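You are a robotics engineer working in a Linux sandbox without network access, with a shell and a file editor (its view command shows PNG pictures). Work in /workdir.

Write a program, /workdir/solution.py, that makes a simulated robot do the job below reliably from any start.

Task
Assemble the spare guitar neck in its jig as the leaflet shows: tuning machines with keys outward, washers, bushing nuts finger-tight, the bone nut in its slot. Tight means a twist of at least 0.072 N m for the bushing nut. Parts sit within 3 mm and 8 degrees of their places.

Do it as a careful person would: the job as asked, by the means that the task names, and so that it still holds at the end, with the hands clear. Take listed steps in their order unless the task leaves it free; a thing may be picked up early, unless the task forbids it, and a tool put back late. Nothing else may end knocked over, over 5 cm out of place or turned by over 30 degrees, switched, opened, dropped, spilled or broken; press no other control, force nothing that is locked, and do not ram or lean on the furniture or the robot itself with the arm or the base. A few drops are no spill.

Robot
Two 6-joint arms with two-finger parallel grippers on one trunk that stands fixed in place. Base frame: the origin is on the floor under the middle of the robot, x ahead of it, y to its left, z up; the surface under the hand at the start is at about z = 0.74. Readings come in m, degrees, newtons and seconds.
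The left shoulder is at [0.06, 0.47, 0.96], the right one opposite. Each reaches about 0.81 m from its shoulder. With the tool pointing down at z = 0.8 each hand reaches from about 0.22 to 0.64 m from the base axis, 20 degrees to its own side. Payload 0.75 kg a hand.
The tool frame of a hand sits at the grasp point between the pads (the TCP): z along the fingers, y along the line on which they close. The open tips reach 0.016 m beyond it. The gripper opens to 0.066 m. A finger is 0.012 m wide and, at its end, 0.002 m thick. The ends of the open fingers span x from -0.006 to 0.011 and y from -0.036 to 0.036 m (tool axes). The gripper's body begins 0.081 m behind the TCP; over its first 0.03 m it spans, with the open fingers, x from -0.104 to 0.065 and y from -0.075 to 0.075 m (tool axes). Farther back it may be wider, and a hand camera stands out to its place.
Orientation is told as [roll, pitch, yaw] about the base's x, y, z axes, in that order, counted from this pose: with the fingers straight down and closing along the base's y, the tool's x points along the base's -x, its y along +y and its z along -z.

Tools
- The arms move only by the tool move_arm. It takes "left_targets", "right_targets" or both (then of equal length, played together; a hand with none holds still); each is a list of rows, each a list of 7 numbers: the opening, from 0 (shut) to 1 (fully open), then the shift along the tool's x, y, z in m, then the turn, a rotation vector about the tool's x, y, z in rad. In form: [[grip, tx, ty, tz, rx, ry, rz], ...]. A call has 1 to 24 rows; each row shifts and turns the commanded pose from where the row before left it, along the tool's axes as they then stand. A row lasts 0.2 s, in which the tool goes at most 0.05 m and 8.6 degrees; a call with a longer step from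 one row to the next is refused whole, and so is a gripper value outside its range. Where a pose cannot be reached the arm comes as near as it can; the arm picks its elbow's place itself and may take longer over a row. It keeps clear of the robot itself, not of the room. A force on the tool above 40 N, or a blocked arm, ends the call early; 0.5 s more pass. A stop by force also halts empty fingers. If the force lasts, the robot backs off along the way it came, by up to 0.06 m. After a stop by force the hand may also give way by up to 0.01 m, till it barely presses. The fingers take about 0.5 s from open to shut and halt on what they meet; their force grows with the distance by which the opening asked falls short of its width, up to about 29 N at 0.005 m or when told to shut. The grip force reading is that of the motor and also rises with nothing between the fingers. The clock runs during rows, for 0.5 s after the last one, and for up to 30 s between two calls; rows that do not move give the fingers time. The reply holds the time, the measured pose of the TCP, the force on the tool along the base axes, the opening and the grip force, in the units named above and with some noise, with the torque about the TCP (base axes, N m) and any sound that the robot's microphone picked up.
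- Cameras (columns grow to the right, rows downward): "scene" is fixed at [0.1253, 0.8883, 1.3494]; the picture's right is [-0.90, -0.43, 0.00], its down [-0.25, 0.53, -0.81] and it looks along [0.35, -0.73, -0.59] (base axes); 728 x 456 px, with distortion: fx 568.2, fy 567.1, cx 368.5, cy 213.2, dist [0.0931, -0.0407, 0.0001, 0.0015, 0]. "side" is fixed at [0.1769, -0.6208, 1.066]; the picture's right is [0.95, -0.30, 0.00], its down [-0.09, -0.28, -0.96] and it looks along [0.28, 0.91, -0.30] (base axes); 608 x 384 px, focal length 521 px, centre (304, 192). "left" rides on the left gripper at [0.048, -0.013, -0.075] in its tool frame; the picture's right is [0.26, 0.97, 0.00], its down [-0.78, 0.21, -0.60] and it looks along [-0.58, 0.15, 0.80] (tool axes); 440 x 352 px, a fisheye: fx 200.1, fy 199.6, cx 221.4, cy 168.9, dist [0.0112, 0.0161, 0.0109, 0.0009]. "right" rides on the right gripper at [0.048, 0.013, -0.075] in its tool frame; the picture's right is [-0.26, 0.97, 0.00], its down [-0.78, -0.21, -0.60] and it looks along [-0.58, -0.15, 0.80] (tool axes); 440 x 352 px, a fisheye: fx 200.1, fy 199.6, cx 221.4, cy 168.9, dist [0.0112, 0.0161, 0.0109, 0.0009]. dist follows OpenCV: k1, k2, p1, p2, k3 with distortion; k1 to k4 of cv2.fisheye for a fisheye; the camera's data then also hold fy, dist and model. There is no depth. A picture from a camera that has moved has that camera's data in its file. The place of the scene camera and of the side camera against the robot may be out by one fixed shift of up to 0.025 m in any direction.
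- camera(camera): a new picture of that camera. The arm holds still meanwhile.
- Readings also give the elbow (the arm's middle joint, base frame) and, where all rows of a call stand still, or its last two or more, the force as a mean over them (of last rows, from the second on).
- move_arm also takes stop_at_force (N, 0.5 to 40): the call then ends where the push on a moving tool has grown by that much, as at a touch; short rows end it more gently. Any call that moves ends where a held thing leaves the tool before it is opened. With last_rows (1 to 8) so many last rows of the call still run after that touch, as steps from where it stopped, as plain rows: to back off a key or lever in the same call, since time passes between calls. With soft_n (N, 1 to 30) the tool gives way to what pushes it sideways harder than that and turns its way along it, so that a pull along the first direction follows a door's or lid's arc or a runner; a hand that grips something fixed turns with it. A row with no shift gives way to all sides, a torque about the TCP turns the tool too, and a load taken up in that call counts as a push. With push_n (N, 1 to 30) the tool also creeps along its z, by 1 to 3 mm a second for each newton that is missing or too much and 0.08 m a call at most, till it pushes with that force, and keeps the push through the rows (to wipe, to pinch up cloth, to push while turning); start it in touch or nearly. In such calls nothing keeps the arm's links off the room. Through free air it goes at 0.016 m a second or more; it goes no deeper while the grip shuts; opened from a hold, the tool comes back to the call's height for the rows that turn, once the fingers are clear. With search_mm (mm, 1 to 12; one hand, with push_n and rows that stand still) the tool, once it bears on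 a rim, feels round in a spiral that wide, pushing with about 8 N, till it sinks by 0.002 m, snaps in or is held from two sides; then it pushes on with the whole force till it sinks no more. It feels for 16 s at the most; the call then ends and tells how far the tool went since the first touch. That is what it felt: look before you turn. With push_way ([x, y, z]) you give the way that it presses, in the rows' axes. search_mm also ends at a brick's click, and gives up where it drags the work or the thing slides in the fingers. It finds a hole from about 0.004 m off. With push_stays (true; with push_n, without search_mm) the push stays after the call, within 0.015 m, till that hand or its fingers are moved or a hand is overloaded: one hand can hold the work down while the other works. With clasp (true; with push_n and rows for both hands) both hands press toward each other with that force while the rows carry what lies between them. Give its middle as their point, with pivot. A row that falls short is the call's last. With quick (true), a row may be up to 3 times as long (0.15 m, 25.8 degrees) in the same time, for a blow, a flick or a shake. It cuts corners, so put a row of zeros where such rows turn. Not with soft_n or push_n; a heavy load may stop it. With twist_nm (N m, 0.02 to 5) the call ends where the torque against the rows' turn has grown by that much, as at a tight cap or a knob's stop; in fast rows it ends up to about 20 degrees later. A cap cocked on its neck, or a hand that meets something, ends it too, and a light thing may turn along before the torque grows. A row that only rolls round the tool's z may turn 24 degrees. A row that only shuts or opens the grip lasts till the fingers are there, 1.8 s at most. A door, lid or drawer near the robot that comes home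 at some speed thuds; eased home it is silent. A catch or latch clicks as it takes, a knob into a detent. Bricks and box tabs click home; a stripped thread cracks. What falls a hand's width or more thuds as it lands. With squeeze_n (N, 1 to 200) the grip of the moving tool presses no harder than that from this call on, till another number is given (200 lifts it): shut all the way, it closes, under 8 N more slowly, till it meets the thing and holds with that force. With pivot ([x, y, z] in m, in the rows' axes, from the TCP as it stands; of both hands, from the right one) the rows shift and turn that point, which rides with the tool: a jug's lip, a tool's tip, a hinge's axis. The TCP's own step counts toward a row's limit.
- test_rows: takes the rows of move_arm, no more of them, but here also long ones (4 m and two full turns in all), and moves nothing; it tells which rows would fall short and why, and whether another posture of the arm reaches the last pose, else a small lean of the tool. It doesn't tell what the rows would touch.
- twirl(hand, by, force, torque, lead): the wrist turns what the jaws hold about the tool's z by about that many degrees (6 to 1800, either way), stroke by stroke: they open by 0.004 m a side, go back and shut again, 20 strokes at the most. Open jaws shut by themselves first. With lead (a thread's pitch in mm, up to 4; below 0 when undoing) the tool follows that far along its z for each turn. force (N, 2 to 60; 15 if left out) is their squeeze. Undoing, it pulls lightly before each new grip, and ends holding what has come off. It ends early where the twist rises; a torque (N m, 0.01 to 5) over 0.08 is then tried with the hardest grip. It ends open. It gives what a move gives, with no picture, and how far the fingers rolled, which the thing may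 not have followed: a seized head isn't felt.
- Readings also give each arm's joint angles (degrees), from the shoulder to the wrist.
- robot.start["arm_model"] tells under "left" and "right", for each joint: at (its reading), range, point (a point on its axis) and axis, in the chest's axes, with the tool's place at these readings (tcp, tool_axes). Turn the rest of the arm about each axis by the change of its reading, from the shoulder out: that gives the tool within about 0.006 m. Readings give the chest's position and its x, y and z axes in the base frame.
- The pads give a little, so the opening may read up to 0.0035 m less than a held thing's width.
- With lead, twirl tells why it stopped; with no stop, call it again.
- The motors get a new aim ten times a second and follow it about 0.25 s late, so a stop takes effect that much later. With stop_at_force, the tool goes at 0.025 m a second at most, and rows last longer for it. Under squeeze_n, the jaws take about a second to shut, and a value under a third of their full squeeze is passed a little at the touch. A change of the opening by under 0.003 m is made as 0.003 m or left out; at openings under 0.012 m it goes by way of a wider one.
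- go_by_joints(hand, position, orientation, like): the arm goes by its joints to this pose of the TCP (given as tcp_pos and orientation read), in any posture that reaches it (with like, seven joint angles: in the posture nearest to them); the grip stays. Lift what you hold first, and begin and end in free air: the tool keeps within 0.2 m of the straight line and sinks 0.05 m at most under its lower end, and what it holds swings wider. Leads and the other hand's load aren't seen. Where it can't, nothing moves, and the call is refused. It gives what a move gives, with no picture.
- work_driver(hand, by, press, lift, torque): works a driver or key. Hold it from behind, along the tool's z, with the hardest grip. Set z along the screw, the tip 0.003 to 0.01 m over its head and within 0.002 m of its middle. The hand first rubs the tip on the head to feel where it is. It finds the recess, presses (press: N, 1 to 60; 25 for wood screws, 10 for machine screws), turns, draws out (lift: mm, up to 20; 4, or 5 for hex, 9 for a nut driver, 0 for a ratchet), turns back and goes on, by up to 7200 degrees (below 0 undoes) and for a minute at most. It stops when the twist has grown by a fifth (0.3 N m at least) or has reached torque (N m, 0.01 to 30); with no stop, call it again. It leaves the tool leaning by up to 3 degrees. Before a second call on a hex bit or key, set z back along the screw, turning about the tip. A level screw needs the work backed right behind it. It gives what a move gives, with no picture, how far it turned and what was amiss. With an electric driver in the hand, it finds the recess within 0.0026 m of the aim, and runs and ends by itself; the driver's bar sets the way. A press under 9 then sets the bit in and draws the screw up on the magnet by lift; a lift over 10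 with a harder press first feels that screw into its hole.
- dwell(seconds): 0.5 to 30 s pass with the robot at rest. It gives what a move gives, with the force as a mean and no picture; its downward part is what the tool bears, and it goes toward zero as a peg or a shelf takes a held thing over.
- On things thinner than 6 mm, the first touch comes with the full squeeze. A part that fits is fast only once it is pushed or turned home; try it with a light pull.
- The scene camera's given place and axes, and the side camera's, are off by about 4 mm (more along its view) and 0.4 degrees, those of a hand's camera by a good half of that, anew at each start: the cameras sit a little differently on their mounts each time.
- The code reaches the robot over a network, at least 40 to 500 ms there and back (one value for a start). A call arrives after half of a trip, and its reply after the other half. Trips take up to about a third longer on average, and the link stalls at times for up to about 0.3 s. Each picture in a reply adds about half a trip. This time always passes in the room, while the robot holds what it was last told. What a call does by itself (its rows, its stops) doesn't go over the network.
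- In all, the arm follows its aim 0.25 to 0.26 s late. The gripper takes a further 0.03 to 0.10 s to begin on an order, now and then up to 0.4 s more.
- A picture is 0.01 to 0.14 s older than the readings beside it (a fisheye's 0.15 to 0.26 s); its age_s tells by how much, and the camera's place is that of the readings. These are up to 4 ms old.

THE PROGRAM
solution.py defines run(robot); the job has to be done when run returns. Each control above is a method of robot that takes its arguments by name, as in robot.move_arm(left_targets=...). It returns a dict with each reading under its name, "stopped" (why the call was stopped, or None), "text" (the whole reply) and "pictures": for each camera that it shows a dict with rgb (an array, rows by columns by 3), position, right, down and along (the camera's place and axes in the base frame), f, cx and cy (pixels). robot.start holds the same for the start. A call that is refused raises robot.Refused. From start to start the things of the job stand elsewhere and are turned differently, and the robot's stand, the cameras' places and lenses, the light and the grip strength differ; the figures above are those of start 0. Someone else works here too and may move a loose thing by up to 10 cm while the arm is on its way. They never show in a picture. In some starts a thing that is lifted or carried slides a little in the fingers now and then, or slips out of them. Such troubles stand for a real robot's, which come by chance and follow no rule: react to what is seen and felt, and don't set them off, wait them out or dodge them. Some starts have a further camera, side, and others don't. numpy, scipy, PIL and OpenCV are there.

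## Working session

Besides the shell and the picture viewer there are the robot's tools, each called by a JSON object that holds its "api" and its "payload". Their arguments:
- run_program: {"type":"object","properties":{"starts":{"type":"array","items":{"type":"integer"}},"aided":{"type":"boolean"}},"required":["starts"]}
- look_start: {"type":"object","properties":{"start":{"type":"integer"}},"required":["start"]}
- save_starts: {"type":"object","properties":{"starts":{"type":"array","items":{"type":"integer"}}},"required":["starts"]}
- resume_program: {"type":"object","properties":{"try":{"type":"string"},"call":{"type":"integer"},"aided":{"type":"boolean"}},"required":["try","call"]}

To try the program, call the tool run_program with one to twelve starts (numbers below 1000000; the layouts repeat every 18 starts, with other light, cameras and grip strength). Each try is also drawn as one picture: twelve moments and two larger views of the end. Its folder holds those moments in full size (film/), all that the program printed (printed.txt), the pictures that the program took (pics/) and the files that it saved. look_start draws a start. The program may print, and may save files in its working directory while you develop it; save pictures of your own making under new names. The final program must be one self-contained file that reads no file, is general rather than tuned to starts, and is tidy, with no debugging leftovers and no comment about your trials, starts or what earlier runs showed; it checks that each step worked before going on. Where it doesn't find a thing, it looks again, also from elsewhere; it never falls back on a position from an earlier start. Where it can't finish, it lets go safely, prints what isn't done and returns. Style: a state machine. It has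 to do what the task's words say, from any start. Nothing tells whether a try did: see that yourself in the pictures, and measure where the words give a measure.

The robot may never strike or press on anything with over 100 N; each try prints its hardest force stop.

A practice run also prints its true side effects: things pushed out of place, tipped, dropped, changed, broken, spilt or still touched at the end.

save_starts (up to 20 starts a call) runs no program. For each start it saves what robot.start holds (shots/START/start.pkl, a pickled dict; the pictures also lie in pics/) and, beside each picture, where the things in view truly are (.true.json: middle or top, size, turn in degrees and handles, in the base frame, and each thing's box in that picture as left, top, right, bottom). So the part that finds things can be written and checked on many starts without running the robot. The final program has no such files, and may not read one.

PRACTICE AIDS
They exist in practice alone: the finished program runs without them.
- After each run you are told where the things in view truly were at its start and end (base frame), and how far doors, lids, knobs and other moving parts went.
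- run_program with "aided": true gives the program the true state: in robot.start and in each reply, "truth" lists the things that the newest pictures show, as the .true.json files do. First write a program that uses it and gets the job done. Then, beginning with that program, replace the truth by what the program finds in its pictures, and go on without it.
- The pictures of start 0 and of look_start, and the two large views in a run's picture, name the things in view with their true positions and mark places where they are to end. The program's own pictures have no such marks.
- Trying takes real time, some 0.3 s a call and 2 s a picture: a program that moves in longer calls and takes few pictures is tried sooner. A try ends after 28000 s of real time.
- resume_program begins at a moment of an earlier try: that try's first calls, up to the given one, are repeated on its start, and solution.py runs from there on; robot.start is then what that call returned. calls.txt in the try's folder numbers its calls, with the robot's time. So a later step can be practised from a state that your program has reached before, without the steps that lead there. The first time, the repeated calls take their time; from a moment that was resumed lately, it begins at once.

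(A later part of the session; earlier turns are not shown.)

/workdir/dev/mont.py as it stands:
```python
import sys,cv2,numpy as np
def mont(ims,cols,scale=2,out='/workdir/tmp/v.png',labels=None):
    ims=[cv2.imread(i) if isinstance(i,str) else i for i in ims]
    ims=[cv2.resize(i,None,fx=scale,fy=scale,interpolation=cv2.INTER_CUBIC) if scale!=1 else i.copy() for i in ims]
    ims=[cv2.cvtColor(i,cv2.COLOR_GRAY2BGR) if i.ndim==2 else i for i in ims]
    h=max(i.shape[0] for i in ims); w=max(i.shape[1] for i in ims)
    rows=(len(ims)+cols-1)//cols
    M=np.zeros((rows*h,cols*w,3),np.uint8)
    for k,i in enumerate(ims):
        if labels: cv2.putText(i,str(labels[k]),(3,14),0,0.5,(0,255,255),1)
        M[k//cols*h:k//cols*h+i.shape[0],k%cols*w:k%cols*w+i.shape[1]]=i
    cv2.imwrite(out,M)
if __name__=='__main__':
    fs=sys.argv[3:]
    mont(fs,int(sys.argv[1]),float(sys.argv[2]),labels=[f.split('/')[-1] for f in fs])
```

```bash
cd /workdir; cat src/h_neck.py src/i_fasten.py
```

```text
# ---------------------------------------------------------------- the neck

NECK_MASS, NECK_BALANCE, HEEL = 0.45, 262.0, np.array([0.0, 535.0, 0.0])
COLLAR_HEIGHT, CARRYING_HEIGHT = 4.2, 73.0


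def sight_neck(bench, spread):
    """Correct the neck's pose from the left hand's picture and the right one's from two sides.

    If the neck is in the left hand, that also tells how it lies there.
    """
    arm, neck = bench.left, bench.neck
    if arm.load is neck and not arm.holds():
        raise Trouble('the fingers have lost the neck')
    expected = arm.load_pose if arm.load is neck else neck.pose
    sides, aside = [bench.right.gazing(np.array([5.0, 5.0, 50.0]), 195, yaw, 42) for yaw in (0, 75)], expected[0, 3] > 60
    for widening in (1, 3):
        neck.pose = expected
        bench.calibration.loosen(neck, widening * np.array(spread))
        fits = [bench.look(arm).fits.get(neck, (0, 1))]
        for pose in sorted(sides, key=lambda pose: norm(pose[:3, 3] - bench.right.pose[:3, 3])):
            if norm(pose[:3, 3] - bench.right.pose[:3, 3]) > 10:
                bench.right.travel(pose, FULL_OPENING)
            fits.append(bench.look(bench.right).fits.get(neck, (0, 1)))
        debug('neck', step_between(NECK_SEATED, neck.pose)[:3], np.degrees(step_between(NECK_SEATED, neck.pose)[3:]), np.ravel(fits))
        if sum(fitting > max(15, 0.4 * due) for fitting, due in fits) >= 2 - aside:
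            arm.held = inverse(arm.pose) @ neck.pose
            return
    neck.pose = expected
    if arm.load is not neck:
        bench.located.remove(neck)
    raise Trouble('the neck is not where it should be')


def neck_heights(neck):
    """How far the last pair of holes and the heel lie above their places."""
    return carry(neck.pose, [(0, 40, 0), HEEL])[:, 2] - NECK_SEATED[2, 3]


def on_posts(neck):
    return norm(neck.pose[:2, 3]) < 4 and abs(heading(neck.pose)) < 2 and neck_heights(neck)[0] < 18


def resting_pose(bench):
    return shift(z=REST_TOP) @ bench.rest.pose


def grasp_neck(bench):
    """Take the neck where it balances, with the right hand's camera over the pockets."""
    arm, neck = bench.left, bench.neck
    for spare, lean in itertools.product((6, 3, 0), range(12, 43, 2)):
        grasp = grip_at((0, NECK_BALANCE, 1 + tip_rise(lean)), -90, lean)
        if all(arm.reaches(shift(spare, -spare) @ pose @ grasp) for pose in (neck.pose, NECK_SEATED, resting_pose(bench))):
            break
    else:
        raise Trouble('the neck is out of reach')
    bench.take(arm).travel(shift(z=45) @ neck.pose @ grasp, FULL_OPENING)
    sight_neck(bench, (3, 3, 1, 0.3, 0.3, 0.5))
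    arm.land(neck.pose @ grasp, 1.5)
    arm.set_opening(0)
    if not arm.reads((38, 50)):
        raise Trouble('the fingers have missed the neck')
    arm.seize(neck, inverse(arm.pose) @ neck.pose)
    arm.bear(NECK_MASS)


def move_neck(bench, pose, pace, spread):
    bench.left.slide(pose @ inverse(bench.left.held), pace=pace)
    sight_neck(bench, spread)


def neck_aim(height, pitch):
    return shift(z=height) @ NECK_SEATED @ turn(X, pitch)


def thread_neck(bench):
    """Bring the neck over the jig and lower it, headstock first, till the posts stand through their holes."""
    neck, start = bench.neck, bench.neck.pose
    for pose in (shift(z=12) @ start, shift(z=CARRYING_HEIGHT - start[2, 3]) @ start):
        move_neck(bench, pose, 12, (2, 2, 2, 1.5, 1.5, 0.5))
    for attempt in range(8):
        move_neck(bench, neck_aim(44, 1.5), 12, (2, 2, 2, 1.5, 1.5, 0.5))
        move_neck(bench, neck_aim(36, 1.5), 4, (1, 1, 1, 0.3, 0.3, 0.3))
        if norm(neck.pose[:2, 3]) < 1.6 + 0.1 * attempt:
            move_neck(bench, neck_aim(20, 1.5), 4, (1, 1, 3, 0.6, 0.3, 0.3))
            if neck_heights(neck)[0] < 28:
                move_neck(bench, neck_aim(9, 1.5), 4, (1, 1, 3, 0.6, 0.3, 0.3))
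                if on_posts(neck):
                    return
    raise Trouble('the headstock does not go over the posts')


def jiggle(arm, goal, beat):
    """Go to a pose while the first and the last joint, which leave the height alone, sweep the headstock about."""
    first, last = arm.aimed, arm.calibration.joints(arm.side, goal)
    steps = np.arange(1, 24)
    path = first + (last - first) * np.minimum(steps / 12, 1)[:, None]
    path[:-1, 0] += np.radians(0.16) * np.sin(2 * np.pi * (steps[:-1] + beat) / 17)
    path[:-1, 5] += np.radians(0.46) * np.sin(2 * np.pi * (steps[:-1] + beat) / 6)
    arm.follow(list(path), free=False)


def seat_neck(bench):
    """With the heel in the air and the headstock resting lightly, work the holes over the machines' collars."""
    arm, neck = bench.left, bench.neck
    for attempt in range(5):
        nose = neck.pose[2, 3] - NECK_SEATED[2, 3] - 6
        jiggle(arm, neck_aim(nose, np.degrees((7 - nose) / NECK_BALANCE)) @ inverse(arm.held), 23 * attempt)
        sight_neck(bench, (1, 1, 3, 1, 0.3, 0.3))
        if neck_heights(neck)[0] < COLLAR_HEIGHT - 1.5:
            return


def lay_neck(bench):
    """Let go of the neck: in the jig if the posts stand through it, else back on its rest."""
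    arm, neck = bench.left, bench.neck
    if not arm.holds():
        bench.located.remove(neck)
    elif on_posts(neck):
        arm.work([neck_aim(-2, 0.7) @ inverse(arm.held), neck_aim(-3, 0.2) @ inverse(arm.held)], pace=2)
    else:
        for pose in (arm.load_pose, resting_pose(bench)):
            arm.slide(shift(z=max(CARRYING_HEIGHT + 4 - pose[2, 3], 0)) @ pose @ inverse(arm.held), pace=12)
        arm.work([shift(z=-3) @ resting_pose(bench) @ inverse(arm.held)], pace=4)
    neck.pose, arm.load = arm.load_pose, None
    arm.bear(0.0)
    arm.work([arm.pose])
    arm.set_opening(FULL_OPENING)
    arm.slide(shift(z=45) @ arm.pose)


def fit_neck(bench):
    """Seat the neck on the machines. One that lies neither there nor on its rest is only put back on the rest."""
    neck = bench.neck
    rests = norm(step_between(neck.pose, resting_pose(bench)) * [1, 1, 1, 300, 100, 300]) < 20
    if rests:
        check_machines(bench)
    grasp_neck(bench)
    if rests:
        thread_neck(bench)
    if on_posts(neck):
        seat_neck(bench)
    lay_neck(bench)
    sight_neck(bench, (1, 1, 3, 0.6, 0.5, 0.3))
    look_over(bench, [np.array([x, y, 40.0]) for x, y in ((20, 400), (-60, 450), (30, 530), (-50, 130))], distance=170)
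    debug('neck heights', neck_heights(neck))
    if not on_posts(neck) or neck_heights(neck).max() > 2.2:
        raise Trouble('the neck is not down in the jig')
    bench.neck_seated = True


# ---------------------------------------------------------------- washers and bushing nuts

POST_HEIGHT = 17.5
THREAD_START, NUT_HOME = -0.8, Washer.THICKNESS - Nut.STEM
FIRST_RESISTANCE, THREAD_STROKES = 0.09, 35
AIMS = [(-0.8, 0.6), (-0.8, 1.3), (-1.6, 0.8), (-0.6, 0), (0.3, 0.8), (-1.8, -0.4), (-0.6, -1), (-0.6, 2.2), (-2.6, 1.4),
        (1.2, 1.6), (0.8, -0.8), (-2.8, 0), (1.8, 0.4), (-0.8, -2)]
STROKE = np.linspace(30, -30, 9)


def leans_at_post(bench, arm, post):
    """The least and the most that a tool can lean while it puts something on a post."""
    leans = [lean for lean in range(0, 46, 2) if all(
        arm.reaches(bench.on_headstock(post, height, arm.bearing(post)) @ shift(6) @ corner_grip(0, 1, lean))
        for height in (0, POST_HEIGHT + 18))]
    return (min(leans), max(leans)) if leans else (180, 180)


def post_rating(bench, posts, most_tilt):
    """Rates a grasp of a ring by how far the ring would have to tilt, and the tool to lean, at a post."""
    leans = {(arm, post): leans_at_post(bench, arm, post) for arm in bench.arms for post in posts}

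    def rate(post, arm, grasp):
        lean = np.clip(lean_of(grasp), *leans[arm, post])
        return 6 - 6 * ((lean - lean_of(grasp)) / most_tilt) ** 2 - (lean / 20) ** 2 - max(lean_of(grasp) - 28, 0) / 8

    return rate


def over_post(bench, arm, post):
    """Bring a held ring down till a post's top stands in it, aiming round about if it lands on that top."""
    top = bench.on_headstock(post, POST_HEIGHT, arm.bearing(post))
    (least, most), is_nut = leans_at_post(bench, arm, post), isinstance(arm.load, Nut)

    def tool(x, y, z):
        lean = np.clip(lean_of(inverse(arm.held)), least - 2 * is_nut, most + 4)
        return top @ shift(x, y, z) @ pointing(0, lean) @ shift(*-arm.held[:3, 3])

    convey(bench, arm, arm.standoff(tool(0, 0, -6), point=arm.held[:3, 3]))
    for x, y in AIMS[:8] if is_nut else AIMS:
        check_hand(bench, arm)
        entered = tool(x, y, -6)
        if arm.stretch(entered) > LONGEST_REACH + 4 or is_nut and tilt_of(entered @ arm.held) > 4:
            break
        arm.approach(entered, arm.held[:3, 3])
        hover = inverse(top) @ arm.load_pose
        arm.glide(entered, free=False)
        debug('over', (x, y), hover[:3, 3], (inverse(top) @ arm.load_pose)[:3, 3])
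        if (inverse(top) @ arm.load_pose)[2, 3] < -3.5:
            return
        arm.glide(arm.standoff(entered, point=arm.held[:3, 3]))
    raise Trouble(f'a {arm.load.NAME} does not go over its post')


def check_washer(bench, pictures, washer, post):
    """Look whether a washer lies round its post. The bare hole looks a little like one."""
    pose, score = fit_outline(pictures, Washer.OUTLINE, bench.on_headstock(post), (1, 1, 0.5, 0, 0, 0))
    debug('washer', post, (pose - bench.on_headstock(post))[:3, 3], round(100 * score))
    washer.pose = bench.on_headstock(post)
    if score > 0.74 and norm((pose - washer.pose)[:3, 3]) < 3:
        washer.post, washer.done = post, True
    return washer.done


def fit_washer(bench, posts):
    """Put a washer on one of the posts."""
    arm, post = fetch(bench, Washer, posts, post_rating(bench, posts, 32))
    washer = arm.load
    over_post(bench, arm, post)
    lowest = np.r_[carry(arm.load_pose, washer.corners), carry(arm.pose, TIP_CORNERS)][:, 2].min()
    arm.sink(shift(*bench.on_headstock(post)[:3, 3] - [*arm.load_pose[:2, 3], lowest]) @ arm.pose)
    release(bench, arm)
    if not (check_washer(bench, [bench.look(arm)], washer, post)
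            or check_washer(bench, look_over(bench, [bench.on_headstock(post)[:3, 3]], distance=150), washer, post)):
        bench.lose(washer)
        raise Trouble('a washer has missed its post')


def start_nut(bench, posts):
    """Set a nut on one of the posts and start its thread."""
    arm, post = fetch(bench, Nut, posts, post_rating(bench, posts, 1))
    over_post(bench, arm, post)
    nut, grasp = arm.load, inverse(upright(*arm.load_pose[:3, 3], heading(arm.load_pose))) @ arm.pose
    foot = upright(*arm.load_pose[:2, 3], bench.on_headstock(post)[2, 3], heading(arm.load_pose))
    nut.pose, nut.post = bench.on_headstock(post, THREAD_START, heading(foot)), post

    def tool(height, yaw=0.0):
        return foot @ upright(0, 0, height, yaw) @ grasp

    arm.sink(tool(-3))
    debug('sunk', (inverse(foot) @ arm.load_pose)[:3, 3])
    swing = [yaw for yaw in STROKE if arm.reaches(shift(z=3) @ tool(0, yaw))]
    for attempt in range(4):
        arm.work([tool(-5 - 2 * attempt, yaw) for yaw in [yaw for yaw in swing[::-1] if yaw > 0 or attempt] + swing[1:]], pace=40)
        debug('swing', len(swing), round((inverse(foot) @ arm.load_pose)[2, 3], 1))
        if (inverse(foot) @ arm.load_pose)[2, 3] < THREAD_START + 1.2:
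            break
    arm.stay()
    nut.pose = bench.on_headstock(post, THREAD_START, heading(arm.load_pose))
    release(bench, arm)


def nut_height(bench, arm, nut):
    """Look how far above the headstock the end of a nut's stem stands."""
    post = nut.post
    expected = bench.on_headstock(post, (THREAD_START + NUT_HOME) / 2, heading(nut.pose))
    nut.pose, score = fit_outline([bench.look(arm)], Nut.ON_POST, expected, (0.3, 0.3, 2, 0, 0, 20))
    height = (inverse(bench.on_headstock(post)) @ nut.pose)[2, 3]
    debug('height', height, round(wrap(heading(nut.pose) - heading(arm.pose), 60)), round(100 * score))
    return height


def twist_nut(arm, poses, stepwise):
    """Grip a nut and turn it along the poses, stepwise once it resists.

    Returns the poses passed and whether the nut has forced the shut fingers apart. That takes their whole strength,
    about 0.1 N m, and so tells that it is tight.
    """
    done = 0
    if stepwise:
        arm.set_opening(0)
    else:
        try:
            arm.work(poses[1:], 0, pace=40, lead=1, twist_nm=FIRST_RESISTANCE)
            return poses, False
        except Stopped:
            done = np.argmin([abs(wrap(heading(arm.pose) - heading(pose))) for pose in poses])
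    narrowest = arm.opening
    while done + 1 < len(poses):
        done += 1
        arm.work([poses[done]], pace=40)
        narrowest = min(narrowest, arm.opening)
        if Nut.WIDTH - 1.1 < narrowest < arm.opening - 0.4:
            return poses[:done + 1], True
    return poses, False


def tighten_nut(bench, nut):
    """Run a nut down by sixths of a turn, with the leaning hand swinging about its axis, till it is tight."""
    def stroke(arm, lean):
        return [bench.on_headstock(nut.post, Washer.THICKNESS + 1.2, arm.bearing(nut.post) + yaw) @ corner_grip(0, 1.2, lean)
                for yaw in STROKE]

    leans = {arm: arm.least_lean(lambda lean: [shift(z=14) @ pose for pose in stroke(arm, lean)]) for arm in bench.arms}
    arm = min(bench.arms, key=leans.get)
    poses = stroke(arm, leans[arm])
    bench.take(arm).travel(arm.standoff(shift(z=1.5) @ poses[0]), nut.OPENING + 4)
    bench.look(arm)
    debug('tighten', nut.post, arm.side, leans[arm])
    arm.land(shift(z=1.5) @ poses[0], 2.0)
    arm.set_opening(0)
    if arm.opening < nut.GRIP[0]:
        nut.post = None
        bench.lose(nut)
        raise Trouble('a bushing nut has missed its post')
    bias, forced = np.zeros(3), 0
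    for count in range(1, THREAD_STROKES + 14):
        nut.strokes += 1
        passed, tight = twist_nut(arm, [shift(*-bias) @ pose for pose in poses], forced or nut.strokes >= THREAD_STROKES)
        debug('stroke', nut.strokes, arm.opening, len(passed), tight, bias)
        arm.work(passed[::-1], nut.OPENING, pace=40, lead=1)
        bias = np.clip(bias + 0.4 * (carry(arm.pose, TIP) - carry(poses[0], TIP)), -3, 3)
        forced = forced + 1 if tight else 0
        nut.done = forced > 1 and (nut.strokes > 0.8 * THREAD_STROKES or nut_height(bench, arm, nut) < NUT_HOME + 2)
        if nut.done:
            return arm.slide(shift(z=30) @ arm.pose)
        if count % 6 == 0:
            arm.anchor(arm.command)
    if nut_height(bench, arm, nut) > THREAD_START - 1:
        nut.post, nut.strokes = None, 0
    raise Trouble('a bushing nut does not run down its thread')
```

```bash
cd /workdir; cat src/k_survey.py src/l_finder.py; sed -n 275,292p src/c_hand.py; sed -n 1,30p src/d_arm.py; cat exp/a1.py; cat dev/pp.py
```

```text
# ---------------------------------------------------------------- getting to know the bench

ALL_ROUND = np.arange(-180, 180, 4)


def lattice(xs, ys):
    """Points on the table in rows that go back and forth."""
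    return [np.array([x, y, 0.0]) for index, y in enumerate(ys) for x in xs[::1 if index % 2 else -1]]


def locate_jig(bench, count):
    """Make the jig, as all cameras together see it, the origin of the world; each time with the hands elsewhere."""
    views = bench.robot.start['pictures']
    for arm in bench.arms:
        arm.anchor(arm.command)
        if count:
            aside = -SIDES[arm.side] * (240 + 100 * np.sin(2.4 * count))
            arm.travel(bench.calibration.base @ shift(320, aside, 1050) @ pointing(0, 15))
    if count:
        views = {name: bench.robot.camera(camera=name)['pictures'][name] for name in views}
    pictures = [Picture(view) for view in views.values()]
    for picture in pictures:
        picture.pose = shift(z=-TABLE_HEIGHT) @ picture.pose
    score, pose = search_body(pictures, bench.jig, 0.0, (100, 900, -500, 700), ALL_ROUND)
    debug('jig', round(100 * score), pose[:2, 3], heading(pose))
    if score < 0.42:
        raise Trouble('the jig is not in sight')
    bench.calibration.set_origin(shift(z=TABLE_HEIGHT) @ pose)
    bench.located = [bench.jig]


def orient(bench, arm):
    """Find the jig's plate in an arm's camera, and so where that arm stands; then look at it from other sides."""
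    calibration, points = bench.calibration, np.array([(x, y, 15.0) for x in (-40, 40) for y in (-60, 150)])
    before = copy.deepcopy((calibration.errors, calibration.covariance))
    for distance, yaw in ((270, 0), (320, arm.bearing((0, 0))), (230, -arm.bearing((0, 0)) / 3)):
        calibration.errors, calibration.covariance = copy.deepcopy(before)
        if bench.take(arm).watch((-10, 20, 0), distance, yaw, 20.0):
            narrow = arm.picture()
            arm.set_opening(FULL_OPENING)
            picture = arm.picture()
            score, pose = search_body([picture], bench.jig, 0.0, (-200, 200, -250, 750), np.arange(-12, 13, 4))
            calibration.absorb_points(picture, points, picture.project(carry(pose, points)), 4.0)
            fitting, due = calibration.absorb_edges(picture, [bench.jig]).get(bench.jig, (0, 1))
            debug('orient', arm.side, round(100 * score), pose[:2, 3], heading(pose), fitting, due)
            if fitting > max(40, 0.55 * due):
                break
    else:
        raise Trouble(f'the {arm.side} hand does not find the jig')
    pictures = [narrow, picture]
    for yaw in (1, 1.9):
        if arm.watch((-20, -10 * SIDES[arm.side], 0), 190, yaw * arm.bearing((0, 0))):
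            pictures.append(bench.look(arm))
    if not calibration.absorb_fingers(arm.side, pictures):
        raise Trouble(f'the {arm.side} camera does not show its fingers')
    bench.oriented.append(arm)
    debug('fingers', calibration.errors[arm.side][18:21])


def look_over(bench, points, yaw=0.0, distance=200.0):
    """Pictures of these points, each from the arm that is nearer."""
    pictures = []
    for arm in sorted(bench.arms, key=lambda arm: norm(arm.pose[:2, 3])):
        for point in points:
            if bench.nearer_arm(point) is arm and arm.vantage(point, distance, yaw) is not None:
                bench.take(arm).watch(point, distance, yaw)
                pictures.append(bench.look(arm))
    return pictures


def locate_body(bench, pictures, body, levels, yaws, spread):
    """Find a body that lies at one of these levels."""
    score, pose = max((search_body(pictures, body, level, TABLE, yaws, bench.located * (len(levels) == 1))
                       for level in levels), key=lambda entry: entry[0])
    debug('body', round(100 * score), pose[:3, 3], heading(pose))
    if score < 0.45:
        raise Trouble(f'the {"neck" if body is bench.neck else "parts board"} is not in sight')
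    body.pose = pose
    bench.calibration.loosen(body, spread)
    bench.located.append(body)


def locate_bodies(bench, pictures):
    """Find the neck, at first on its rest, and the parts board; they then sharpen the pictures' poses."""
    flat = (4, 4, 0.01, 0.01, 0.01, 0.7)
    if bench.neck not in bench.located and bench.rest in bench.located:
        locate_body(bench, pictures, bench.neck, range(0, 61, 15), ALL_ROUND, (4, 4, 8, 2, 4, 1))
    if bench.neck not in bench.located:
        locate_body(bench, pictures, bench.neck, [REST_TOP], ALL_ROUND, flat)
    if bench.board not in bench.located:
        locate_body(bench, pictures, bench.board, [0.0], ALL_ROUND / 2, flat)
    for picture in pictures:
        if bench.rest not in bench.located:
            bench.rest.pose = shift(z=-REST_TOP) @ bench.neck.pose
        bench.calibration.absorb_edges(picture, bench.bodies)
    bench.located = list(bench.bodies)
    debug('bodies', bench.neck.pose[:3, 3], heading(bench.neck.pose), bench.board.pose[:3, 3], heading(bench.board.pose))


def locate_table(bench, pictures):
    """Outline the part of the table that the pictures show."""
    grid = table_grid(TABLE, 2.0)
    pale = cv2.morphologyEx(np.uint8(likeness_map(pictures, grid, 'table') > 0.85), cv2.MORPH_OPEN, np.ones((9, 9)))
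    if pale.sum() < 5000:
        raise Trouble('the table is not in sight')
    bench.table = Prism(cv2.convexHull(grid[pale > 0][:, :2].astype(np.float32))[:, 0], -1, 0)
    debug('table', bench.table.outline.min(0), bench.table.outline.max(0))


def survey(bench, count):
    """Look over the whole table, each time from other places, for whatever is not yet located."""
    swerve = np.array([np.sin(2.4 * count), np.sin(1.7 * count), 0])
    columns = (-160, -55, 55, 160)[:3 + min(count, 1)]
    points = [point + (25, 55, 0) * swerve for point in lattice(columns, range(-200, 561, 126))]
    pictures = look_over(bench, points, 35 * swerve[0])
    if bench.table is None:
        locate_table(bench, pictures)
    if len(bench.located) < len(bench.bodies):
        locate_bodies(bench, pictures)
    find_parts(bench, pictures, KINDS if count > 2 else bench.mislaid)


def search_near(bench, part):
    """Look for a lost part where it was last, then round about. A washer may have come down round a post."""
    centre, pictures, before = part.centre * [1, 1, 0], [], bench.missing(type(part))
    posts = [post for post in bench.open_posts(Washer) * (bench.neck_seated and isinstance(part, Washer))
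             if norm(bench.on_headstock(post)[:2, 3] - centre[:2]) < 20]
    for radius, count, reach in ((25, 2, 70), (95, 6, 160)):
        if 0 < before == bench.missing(type(part)):
            pictures += look_over(bench, centre + np.c_[circle(radius, count), np.zeros(count)])
            if pictures and any(check_washer(bench, pictures, part, post) for post in posts):
                bench.parts.append(part)
            else:
                find_parts(bench, pictures, [type(part)], np.add.outer(centre[:2], (-reach, reach)).ravel(), 2)


# ---------------------------------------------------------------- finding the small parts

WORK_AREA = (-300, 230, -270, 660)


def views_of(bench, pictures, point, count=3):
    """The pictures that show a place best, with nothing in the way."""
    around = point + np.c_[circle(7, 4), np.zeros(4)]
    views = []
    for picture in pictures:
        quality, rays = picture.view_of(around).min(), around - picture.eye
        if quality > 0.02 and (trace(bench.located, picture.eye, rays / norm(rays)[:, None])[2] > norm(rays) - 6).all():
            views.append((quality, picture))
    views.sort(key=lambda view: -view[0])
    return [picture for quality, picture in views[:count] if quality > 0.15 * views[0][0]]


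def cluttered_tiles(bench, pictures, area):
    """Groups of places at which the pictures agree that something small lies on the table or on the kit."""
    grid = table_grid(area, 1.5)
    grid[..., 2] = surface(grid, bench.supports())
    sums, weights = 0.0, 1e-6
    for picture in pictures:
        weight = cv2.erode(picture.view_of(grid + 8 * Z), np.ones((7, 7)))
        clutter = cv2.remap(picture.clutter(), picture.project(grid + 8 * Z).astype(np.float32), None, cv2.INTER_LINEAR)
        sums, weights = sums + weight * np.log(clutter + 0.01), weights + weight
    cluttered = (weights > 0.03) & (np.exp(sums / weights) > 0.037) & (grid[..., 2] < 50)
    cluttered[cluttered] = bench.inside_table(grid[cluttered]) > 6
    for part in bench.parts:
        local = carry(inverse(part.pose), grid[cluttered] + 4 * Z)
        cluttered[cluttered] = np.min([prism.distance(local) for prism in part.solids], 0) > 4
    for row, column in itertools.product(*(range(0, size, 10) for size in cluttered.shape)):
        tile = np.s_[row:row + 10, column:column + 10]
        if cluttered[tile].sum() > 5:
            yield grid[tile][cluttered[tile]]


def shaded_right(views, part):
    swatch = part.swatch()
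    shades = np.concatenate([view.balance(view.read(view.project(swatch)))[view.shows(view.project(swatch))]
                             for view in views if len(swatch)] + [np.zeros((0, 3))])
    return len(shades) == 0 or part.SHADES[0] < (shades - COLOURS['table']).mean() < part.SHADES[1]


def recognise(bench, views, kind, places, fallen):
    """For each posture of a kind, the part that suits the views best at or near one of these places.

    A part that stands on its head looks much like an upright one and is rarer, so it scores less.
    """
    places = places[np.argsort(norm(places - places.mean(0)))]
    on_board = bool(surface(places[0], [bench.board]))
    for posture, yaws in kind.POSTURES + kind.ON_BOARD * on_board + kind.FALLEN * fallen:
        part, best = kind(posture), -1.0
        for yaw in yaws:
            poses = np.tile(turn(Z, yaw) @ posture, (len(places), 1, 1))
            poses[:, :3, 3] += places
            scores = outline_scores(views[:2] if len(yaws) > 20 else views, part.outline, poses)
            if scores.max() > best:
                part.pose, best = poses[scores.argmax()], scores.max()
        if best > 0.55 * kind.SURE:
            spread = (0.8, 0.8, 0, 0, 0, (len(yaws) > 1) * yaws.step / 2)
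            part.pose, part.score = fit_outline(views, part.outline, part.pose, spread, part.level_axes(), 5, 60)
            part.score -= 0.11 * (tilt_of(posture) > 160)
            if shaded_right(views, part):
                yield part


def is_new(bench, part):
    """Whether a part has its place to itself."""
    taken = [other.centre for other in bench.parts] + [carry(body.pose, (*screw, 0)) for body in bench.bodies for screw in body.screws]
    return (norm((np.array(taken) - part.centre)[:, :2]).min() > 8
            and clearance(carry(part.pose, part.OUTLINE.points), 0, bench.parts + bench.bodies) > -0.8)


def find_parts(bench, pictures, fallen, area=WORK_AREA, credit=np.inf):
    """Add the missing parts that the pictures show to the bench; the large ones first, then the plainest.

    The kinds named as fallen are also sought on their sides.
    """
    kinds, found = [kind for kind in KINDS if bench.missing(kind)], []
    for places in cluttered_tiles(bench, pictures, area):
        views = views_of(bench, pictures, places.mean(0) + 8 * Z)
        if views:
            found += [part for kind in kinds for part in recognise(bench, views, kind, places, kind in fallen)]
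    for part in sorted(found, key=lambda part: (not isinstance(part, Machine), 0.3 * bench.mistrust(part) - part.score)):
        if part.score > part.SURE and bench.missing(type(part)) and bench.mistrust(part) < credit and is_new(bench, part):
            bench.parts.append(part)
            debug('found', part.NAME, part.pose[:3, 3], round(tilt_of(part.pose)), round(100 * part.score))
            for scale in np.geomspace(reach, reach / 5, 6):
                weights = 1 / (1 + ((found - rows @ change) / scale) ** 2) ** 2 / scale ** 2
                information = rows.T @ (rows * weights[:, None])
                change = np.linalg.solve(information + prior, rows.T @ (weights * found) - prior @ steps)
            steps = steps + change
        if (np.abs(found - rows @ change) < 0.5).sum() < 25 * len(views):
            return False
        jacobian = np.eye(len(self.covariance))[self.rows[side]][self.MOUNT]
        across = self.covariance @ jacobian.T
        self._correct(across @ np.linalg.solve(jacobian @ across, steps))
        self._sharpen(jacobian, information / (2 * len(views)))
        return True


def read_pose(reply, side):
    pose = shift(*1000 * np.array(reply[side + '_tcp_pos']))
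    pose[:3, :3] = Rotation.from_euler('xyz', reply[side + '_orientation'], degrees=True).as_matrix() @ DOWN[:3, :3]
    return pose


# ---------------------------------------------------------------- moving an arm

SAFE_HEIGHT, APPROACH = 80.0, 15.0
SHORTEST_REACH, LONGEST_REACH = 140.0, 597.0
GAZE = np.array([-0.2, 0.0, 0.98])
ROW_SHIFT, ROW_TURN = 42.0, np.radians(7.8)


class Friction:
    """How far each joint comes to rest from its command, by its load and the way it last went; learnt as it goes."""

    def __init__(self):
        self.terms = np.radians([(0, 0, -0.28, 0), (0, 0.14, -0.28, -0.058), (0, 0.14, -0.3, -0.058),
                                 (0, 0.7, -0.2, 0), (0, 0.7, -0.22, 0), (0, 0.7, -0.35, 0)])
        spreads = np.radians([(0.1, 0, 0.1, 0)] + [(0.2, 0.02, 0.15, 0.015)] * 2 + [(0.1, 0.3, 0.1, 0.1)] * 3)
        self.covariance = np.array([np.diag(spread ** 2) for spread in spreads])

    @staticmethod
    def _features(torques, ways):
        return np.c_[np.ones(6), torques, ways, ways * np.abs(torques)]

    def lag(self, torques, ways):
        return (self.terms * self._features(torques, ways)).sum(1)

    def learn(self, torques, ways, lag, moved):
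        surprise = np.clip(lag - self.lag(torques, ways), -0.006, 0.006)
        for joint, features in enumerate(self._features(torques, ways)):
            if moved[joint]:
import time as _time
_t0=_time.time()
Job.PATIENCE=6
def STOP(job):
    if _time.time()-_t0>72*60: print('wall clock cap'); return True
_tighten=tighten_nut
def tighten_nut(bench,nut):
    if any(n.done for n in bench.known(Nut)): nut.done=True
    else: _tighten(bench,nut)
_K=[None]; _over=over_post
def over_post(b,arm,post):
    if _K[0] is None and isinstance(arm.load,Washer) and len(b.open_posts(Washer))<=3:
        _K[0]=k=ticket()
        if k%2==0:
            xy=[(0,20),(-22,22),(15,-18),(-5,45),(-66,10),(5,0)][k//2%6]; part=arm.load
            goal=shift(*xy,66)@pointing(arm.bearing(xy),22)@shift(*-arm.held[:3,3])
            convey(b,arm,goal); debug('practice drop',xy); arm.set_opening(arm.opening+6); raise Trouble('practice drop')
    _over(b,arm,post)
_react=Job.react
def react(self,t):
    r=_react(self,t); b=self.bench
    if self.troubles>self.PATIENCE and b.neck_seated:
        for kind in (Washer,Nut):
            if b.open_posts(kind):
                b.parts=[p for p in b.parts if not(isinstance(p,kind) and p.post is None)]
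                for post in b.open_posts(kind):
                    w=kind(b.on_headstock(post)); w.post,w.done=post,True; b.parts.append(w); print('FORGED',kind.NAME,post)
                self.troubles=0; b.lost=[]; return self.recover
    return r
Job.react=react
import sys,glob,cv2,numpy as np
from mont import mont
def picmap(run):
    fs=sorted((f for f in glob.glob(f'/workdir/runs/{run}/pics/*.png') if not f.split('/')[-1].startswith('000')),key=lambda f:int(f.split('/')[-1].split('_')[0]))
    ns=[int(l.split()[0]) for l in open(f'/workdir/runs/{run}/calls.txt') if l.split() and l.split()[-1]=='camera']
    return dict(zip(ns[-len(fs):],fs))
if __name__=='__main__':
    m=picmap(sys.argv[1]); ns=[int(a) for a in sys.argv[4:]]
    mont([m[n] for n in ns],int(sys.argv[2]),float(sys.argv[3]),labels=ns)
```

```bash
cd /workdir; sed -n '/^501:/,$p' runs/059_start46/debug.txt | head -0; tail -5 runs/059_start46/debug.txt; tail -60 runs/059_start46/calls.txt | cut -c1-200; ls runs/059_start46 runs/059_start46/film | head -60
```

```text
1551 bone centred [-1.2  0.8  0.8]
1552 bone centred [-0.4  0.2  0.7]
1558 sight bone nut [-0.7 -0.2 -0.3  1.9 -0.5 -0.4] 0.87
1558 bone [-1.4 -0.2 -0.3] 1.9 -0.4
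1558 == state (0, 'finish', 0) t=2672
1502 2589.2 s move_arm
1503 2590.9 s move_arm
1504 2591.2 s camera
1505 2593.8 s move_arm
1506 2594.0 s camera
1507 2595.3 s go_by_joints
1508 2596.4 s move_arm
1509 2597.4 s go_by_joints
1510 2598.4 s move_arm
1511 2599.5 s go_by_joints
1512 2600.4 s move_arm
1513 2601.5 s go_by_joints
1514 2602.5 s move_arm
1515 2603.6 s go_by_joints
1516 2604.5 s move_arm
1517 2605.6 s go_by_joints
1518 2606.5 s move_arm
1519 2608.7 s move_arm
1520 2613.4 s move_arm
1521 2614.4 s go_by_joints
1522 2616.0 s move_arm
1523 2618.0 s move_arm
1524 2618.2 s camera
1525 2623.0 s move_arm
1526 2623.2 s camera
1527 2625.0 s move_arm
1528 2626.2 s move_arm
1529 2631.2 s move_arm
1530 2631.4 s camera
1531 2633.5 s move_arm
1532 2633.8 s camera
1533 2635.8 s move_arm
1534 2636.1 s camera
1535 2637.4 s go_by_joints
1536 2638.4 s move_arm
1537 2639.4 s go_by_joints
1538 2640.4 s move_arm
1539 2641.9 s move_arm
1540 2643.7 s move_arm
1541 2643.9 s camera
1542 2646.2 s move_arm
1543 2646.5 s camera
1544 2647.8 s go_by_joints
1545 2648.8 s move_arm
1546 2649.8 s go_by_joints
1547 2650.8 s move_arm
1548 2652.7 s move_arm
1549 2657.5 s move_arm
1550 2659.5 s move_arm
1551 2660.8 s move_arm
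1552 2662.0 s move_arm
1553 2663.0 s go_by_joints
1554 2664.6 s move_arm
1555 2666.5 s move_arm
1556 2666.8 s camera
1557 2671.6 s move_arm
1558 2671.8 s camera
1559 2673.6 s move_arm
1560 2674.7 s move_arm
1561 2679.1 s move_arm
runs/059_start46:
calls.txt
debug.txt
film
film.png
log.pkl
pics
printed.txt
solution.py
state_1027.pkl
state_1167.pkl
state_1193.pkl
state_1227.pkl
state_1255.pkl
state_1278.pkl
state_1332.pkl
state_1337.pkl
state_1342.pkl
state_1466.pkl
state_1491.pkl
state_1493.pkl
state_1526.pkl
state_1528.pkl
state_1558.pkl
state_172.pkl
state_20.pkl
state_245.pkl
state_308.pkl
state_355.pkl
state_380.pkl
state_438.pkl
state_561.pkl
state_597.pkl
state_618.pkl
state_622.pkl
state_626.pkl
state_64.pkl
state_648.pkl
state_686.pkl
state_706.pkl
state_710.pkl
state_714.pkl
state_737.pkl
state_771.pkl
state_776.pkl
state_781.pkl
state_802.pkl
state_806.pkl
state_811.pkl
state_865.pkl
state_869.pkl
state_873.pkl
state_973.pkl

runs/059_start46/film:
00_0s.png
01_59s.png
02_155s.png
03_248s.png
04_396s.png
```

```bash
cd /workdir; dev/py dev/pp.py 059_start46 4 1.0 1524 1526 1530 1532 1534 1541 1543 1556 1558
```

```text
(no output)
```

View /workdir/tmp/v.png

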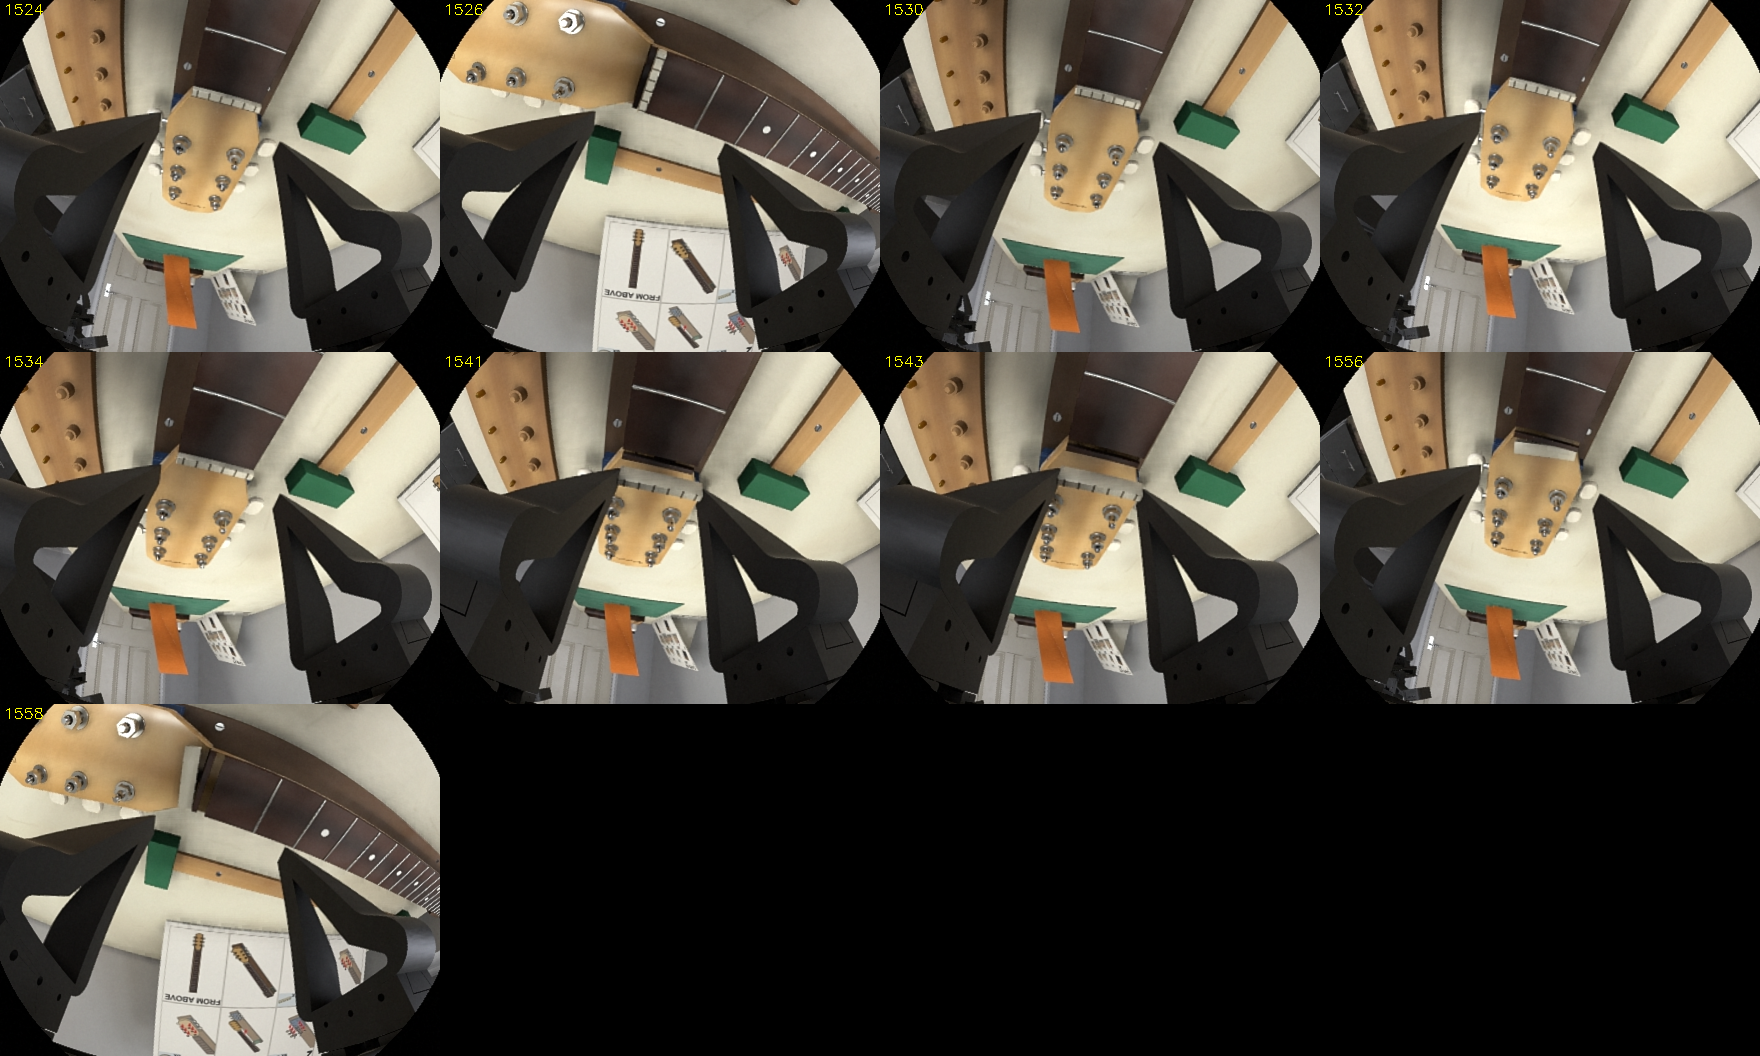

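```bash
cd /workdir; cat dev/logs.py | head -80; cat tmp/k.py; sed -n '/fetch bone nut/,$p' runs/059_start46/debug.txt
```

```text
import pickle,sys,numpy as np,cv2
sys.path.insert(0,'/workdir/dev')
from sol import *
from mont import mont
np.set_printoptions(precision=2,suppress=True,linewidth=200)
from pp import picmap
def load(run):
    log=pickle.load(open(f'/workdir/runs/{run}/log.pkl','rb')); m=None
    cams=[e for e in log if e['kind']=='camera']
    if cams and 'rgb' not in cams[0]['data']:
        import glob
        fs=sorted((f for f in glob.glob(f'/workdir/runs/{run}/pics/*.png') if not f.split('/')[-1].startswith('000')),key=lambda f:int(f.split('/')[-1].split('_')[0]))
        for e,f in zip([e for e in cams if 'file' not in e],fs): e['file']=f
    return log
def pic(e):
    d=e['data'] if 'rgb' in e['data'] else dict(e['data'],rgb=cv2.imread(e['file'])[...,::-1])
    p=Picture(d); p.pose=e['pose']
    if 'clear' in e: p.clear=np.unpackbits(e['clear'])[:p.clear.size].reshape(p.clear.shape)>0
    else: hide_fingers(p,e['tool'],e['opening'])
    p.e=e; p.tag=e['tag']; p.side=e['side']; p.n=e['n']; p.joints=e['joints']; p.opening=e['opening']; return p
def pics(log,tag=None,lo=0,hi=1e9):
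    return [pic(e) for e in log if e['kind']=='camera' and ('tool' in e or 'clear' in e) and lo<=e['n']<=hi and (tag is None or e['tag'].startswith(tag))]
def bgr(p): return np.ascontiguousarray(p.image[...,::-1].astype(np.uint8))
def crop(p,point,half=40,scale=6,marks=(),color=(0,0,255)):
    c=p.project(np.array(point,float)); M=np.array([[scale,0,scale*(half-c[0])],[0,scale,scale*(half-c[1])]])
    im=cv2.warpAffine(bgr(p),M,(int(2*half*scale),)*2,flags=cv2.INTER_CUBIC)
    for poly in marks:
        q=(p.project(np.array(poly,float))-c+half)*scale
        cv2.polylines(im,[np.rint(q*16).astype(np.int32)],False,color,1,cv2.LINE_AA,4)
    return im
def ortho(p,x0,x1,y0,y1,z,res=0.5):
    g=np.stack(np.meshgrid(np.arange(x0,x1,res),np.arange(y0,y1,res),[z],indexing='ij'),-1)[:,:,0]
    return np.clip(p.read(p.project(g))[...,::-1],0,255).astype(np.uint8).copy()
def true_world(log):
    """function that takes a truth entry to its pose in the world"""
    t=[t for t in log[0]['reply']['truth'] if t['name']=='guitar neck'][0]
    o=np.array(t['centre'])*1000-[115.9,240.25,35]; o[2]=740
    return lambda t: upright(*(np.array(t['centre'])*1000-o),t['yaw'])
def patch(p,T,x0,x1,y0,y1,z,res=0.2):
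    g=np.stack(np.meshgrid(np.arange(x0,x1,res),np.arange(y0,y1,res),[z],indexing='ij'),-1)[:,:,0]
    return np.clip(p.read(p.project(carry(T,g)))[...,::-1],0,255).astype(np.uint8).copy()
import sol as _sol
def state(path):
    class U(pickle.Unpickler):
        def persistent_load(s,p): return None
    return U(open('/workdir/runs/'+path,'rb')).load()[0]
def overlay(p,outline,pose,half=50,scale=4,centre=(0,0,0)):
    pts,ways,w=outline.seen_from(carry(inverse(pose),p.eye))
    return crop(p,carry(pose,centre),half,scale,[carry(pose,[a-.5*b,a+.5*b]) for a,b in zip(pts,ways)])
from logs import *
import sys
log=load(sys.argv[1])
for e in log:
    if int(sys.argv[2])<=e.get('n',-1)<=int(sys.argv[3]):
        s=e.get('side') or 'left'; r=e['reply']
        print(e['n'],e['kind'],'t=%.1f'%e['clock'],s,[len(v) for k,v in e['args'].items() if k.endswith('targets')],carry(e.get('tool',e['pose']),TIP).round(1) if 'pose' in e else '',r.get(s+'_gripper_width'),r.get(s+'_gripper_force'),r.get(s+'_ft_force'),[l for l in (e.get('text') or '').split('\n') if 'sound' in l or 'stopped' in l])
1466 fetch bone nut [-133.5  -78.    15.3] 0 None left 28 None
1468 sight bone nut [ 0.3  0.1 -0.2  0.   0.  -1.1] 1.34
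1470 sight bone nut [ 0.2 -0.   0.1 -0.   0.  -0.2] 1.18
1474 landed [-0.1 -0.  -0.5]
1475 picked [-0.5  0.2 -0.2] 40.9
1477 in hand [ 0.1 -0.1  0.1  0.  -0.   0. ] 50 50
1479 in hand [ 0.   0.3 -0.5  0.   0.   0. ] 48 48
1483 bone landed [ 0.1 -4.2  3. ]
1484 bone pushed [-3.  -0.2  1.4]
1485 bone down [ 0.1 -0.6 -0.8]
1491 sight bone nut [-2.7 -0.1 -0.2 -0.4  0.7 -0.6] 1.31
1491 bone [-2.7 -0.1 -0.2] 0.8 -0.6
1491 TROUBLE bone Trouble('the bone nut is not down in its slot')
1491 == state (1, 'recover', 1) t=2573
1493 == state (1, 'search', 1) t=2576
1493 fetch bone nut [-2.8 97.5 49.3] 1 None left 16 None
1495 sight bone nut [ 2.8  0.9 -0.2  0.   0.  -1.2] 1.15
1497 sight bone nut [ 0.1 -1.1  0.  -0.   0.   0.3] 0.7
1501 landed [0.1 0.2 0.2]
1502 picked [ 0.3 -0.3  0.2] 41.8
1504 in hand [ 0.   1.8 -1.7  0.   0.  -0. ] 81 81
1506 in hand [-0.1  1.3 -1.2  0.  -0.  -0. ] 109 109
1518 bone landed [ 0.5 -3.8  2.6]
1519 bone pushed [0.1 3.2 1.3]
1520 bone down [ 0.5  3.1 -0.6]
1526 sight bone nut [-2.   0.3  0.8 -2.5 -1.1  0.1] 1.35
1526 bone [-2.1  0.3  0.8] 2.7 0.1
1526 TROUBLE bone Trouble('the bone nut is not down in its slot')
1526 == state (1, 'recover', 2) t=2623
1528 == state (1, 'search', 2) t=2626
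1528 fetch bone nut [-2.1 97.8 50.3] 3 None left 15 None
1530 sight bone nut [ 5.3  0.2  0.4  0.  -0.   0.9] 1.3
1530 fetch bone nut [ 3.2 98.  50.7] 3 None left 19 None
1532 sight bone nut [0.3 0.7 1.1 0.  0.  0.2] 1.23
1534 sight bone nut [-0.2 -0.2  0.3  0.   0.  -0.6] 0.79
1538 landed [-0.5 -0.1 -0.6]
1539 picked [ 0.9  1.4 -0.8] 40.9
1541 in hand [ 0.   1.3 -1.2  0.   0.   0. ] 59 90
1543 in hand [-0.   2.8 -2.5 -0.   0.  -0. ] 61 61
1547 bone landed [-0.5 -3.1  1.3]
1548 bone pushed [0.1 3.6 0.8]
1549 bone down [1.2 0.8 0.5]
1550 bone centred [-1.5  1.2  0.7]
1551 bone centred [-1.2  0.8  0.8]
1552 bone centred [-0.4  0.2  0.7]
1558 sight bone nut [-0.7 -0.2 -0.3  1.9 -0.5 -0.4] 0.87
1558 bone [-1.4 -0.2 -0.3] 1.9 -0.4
1558 == state (0, 'finish', 0) t=2672
```

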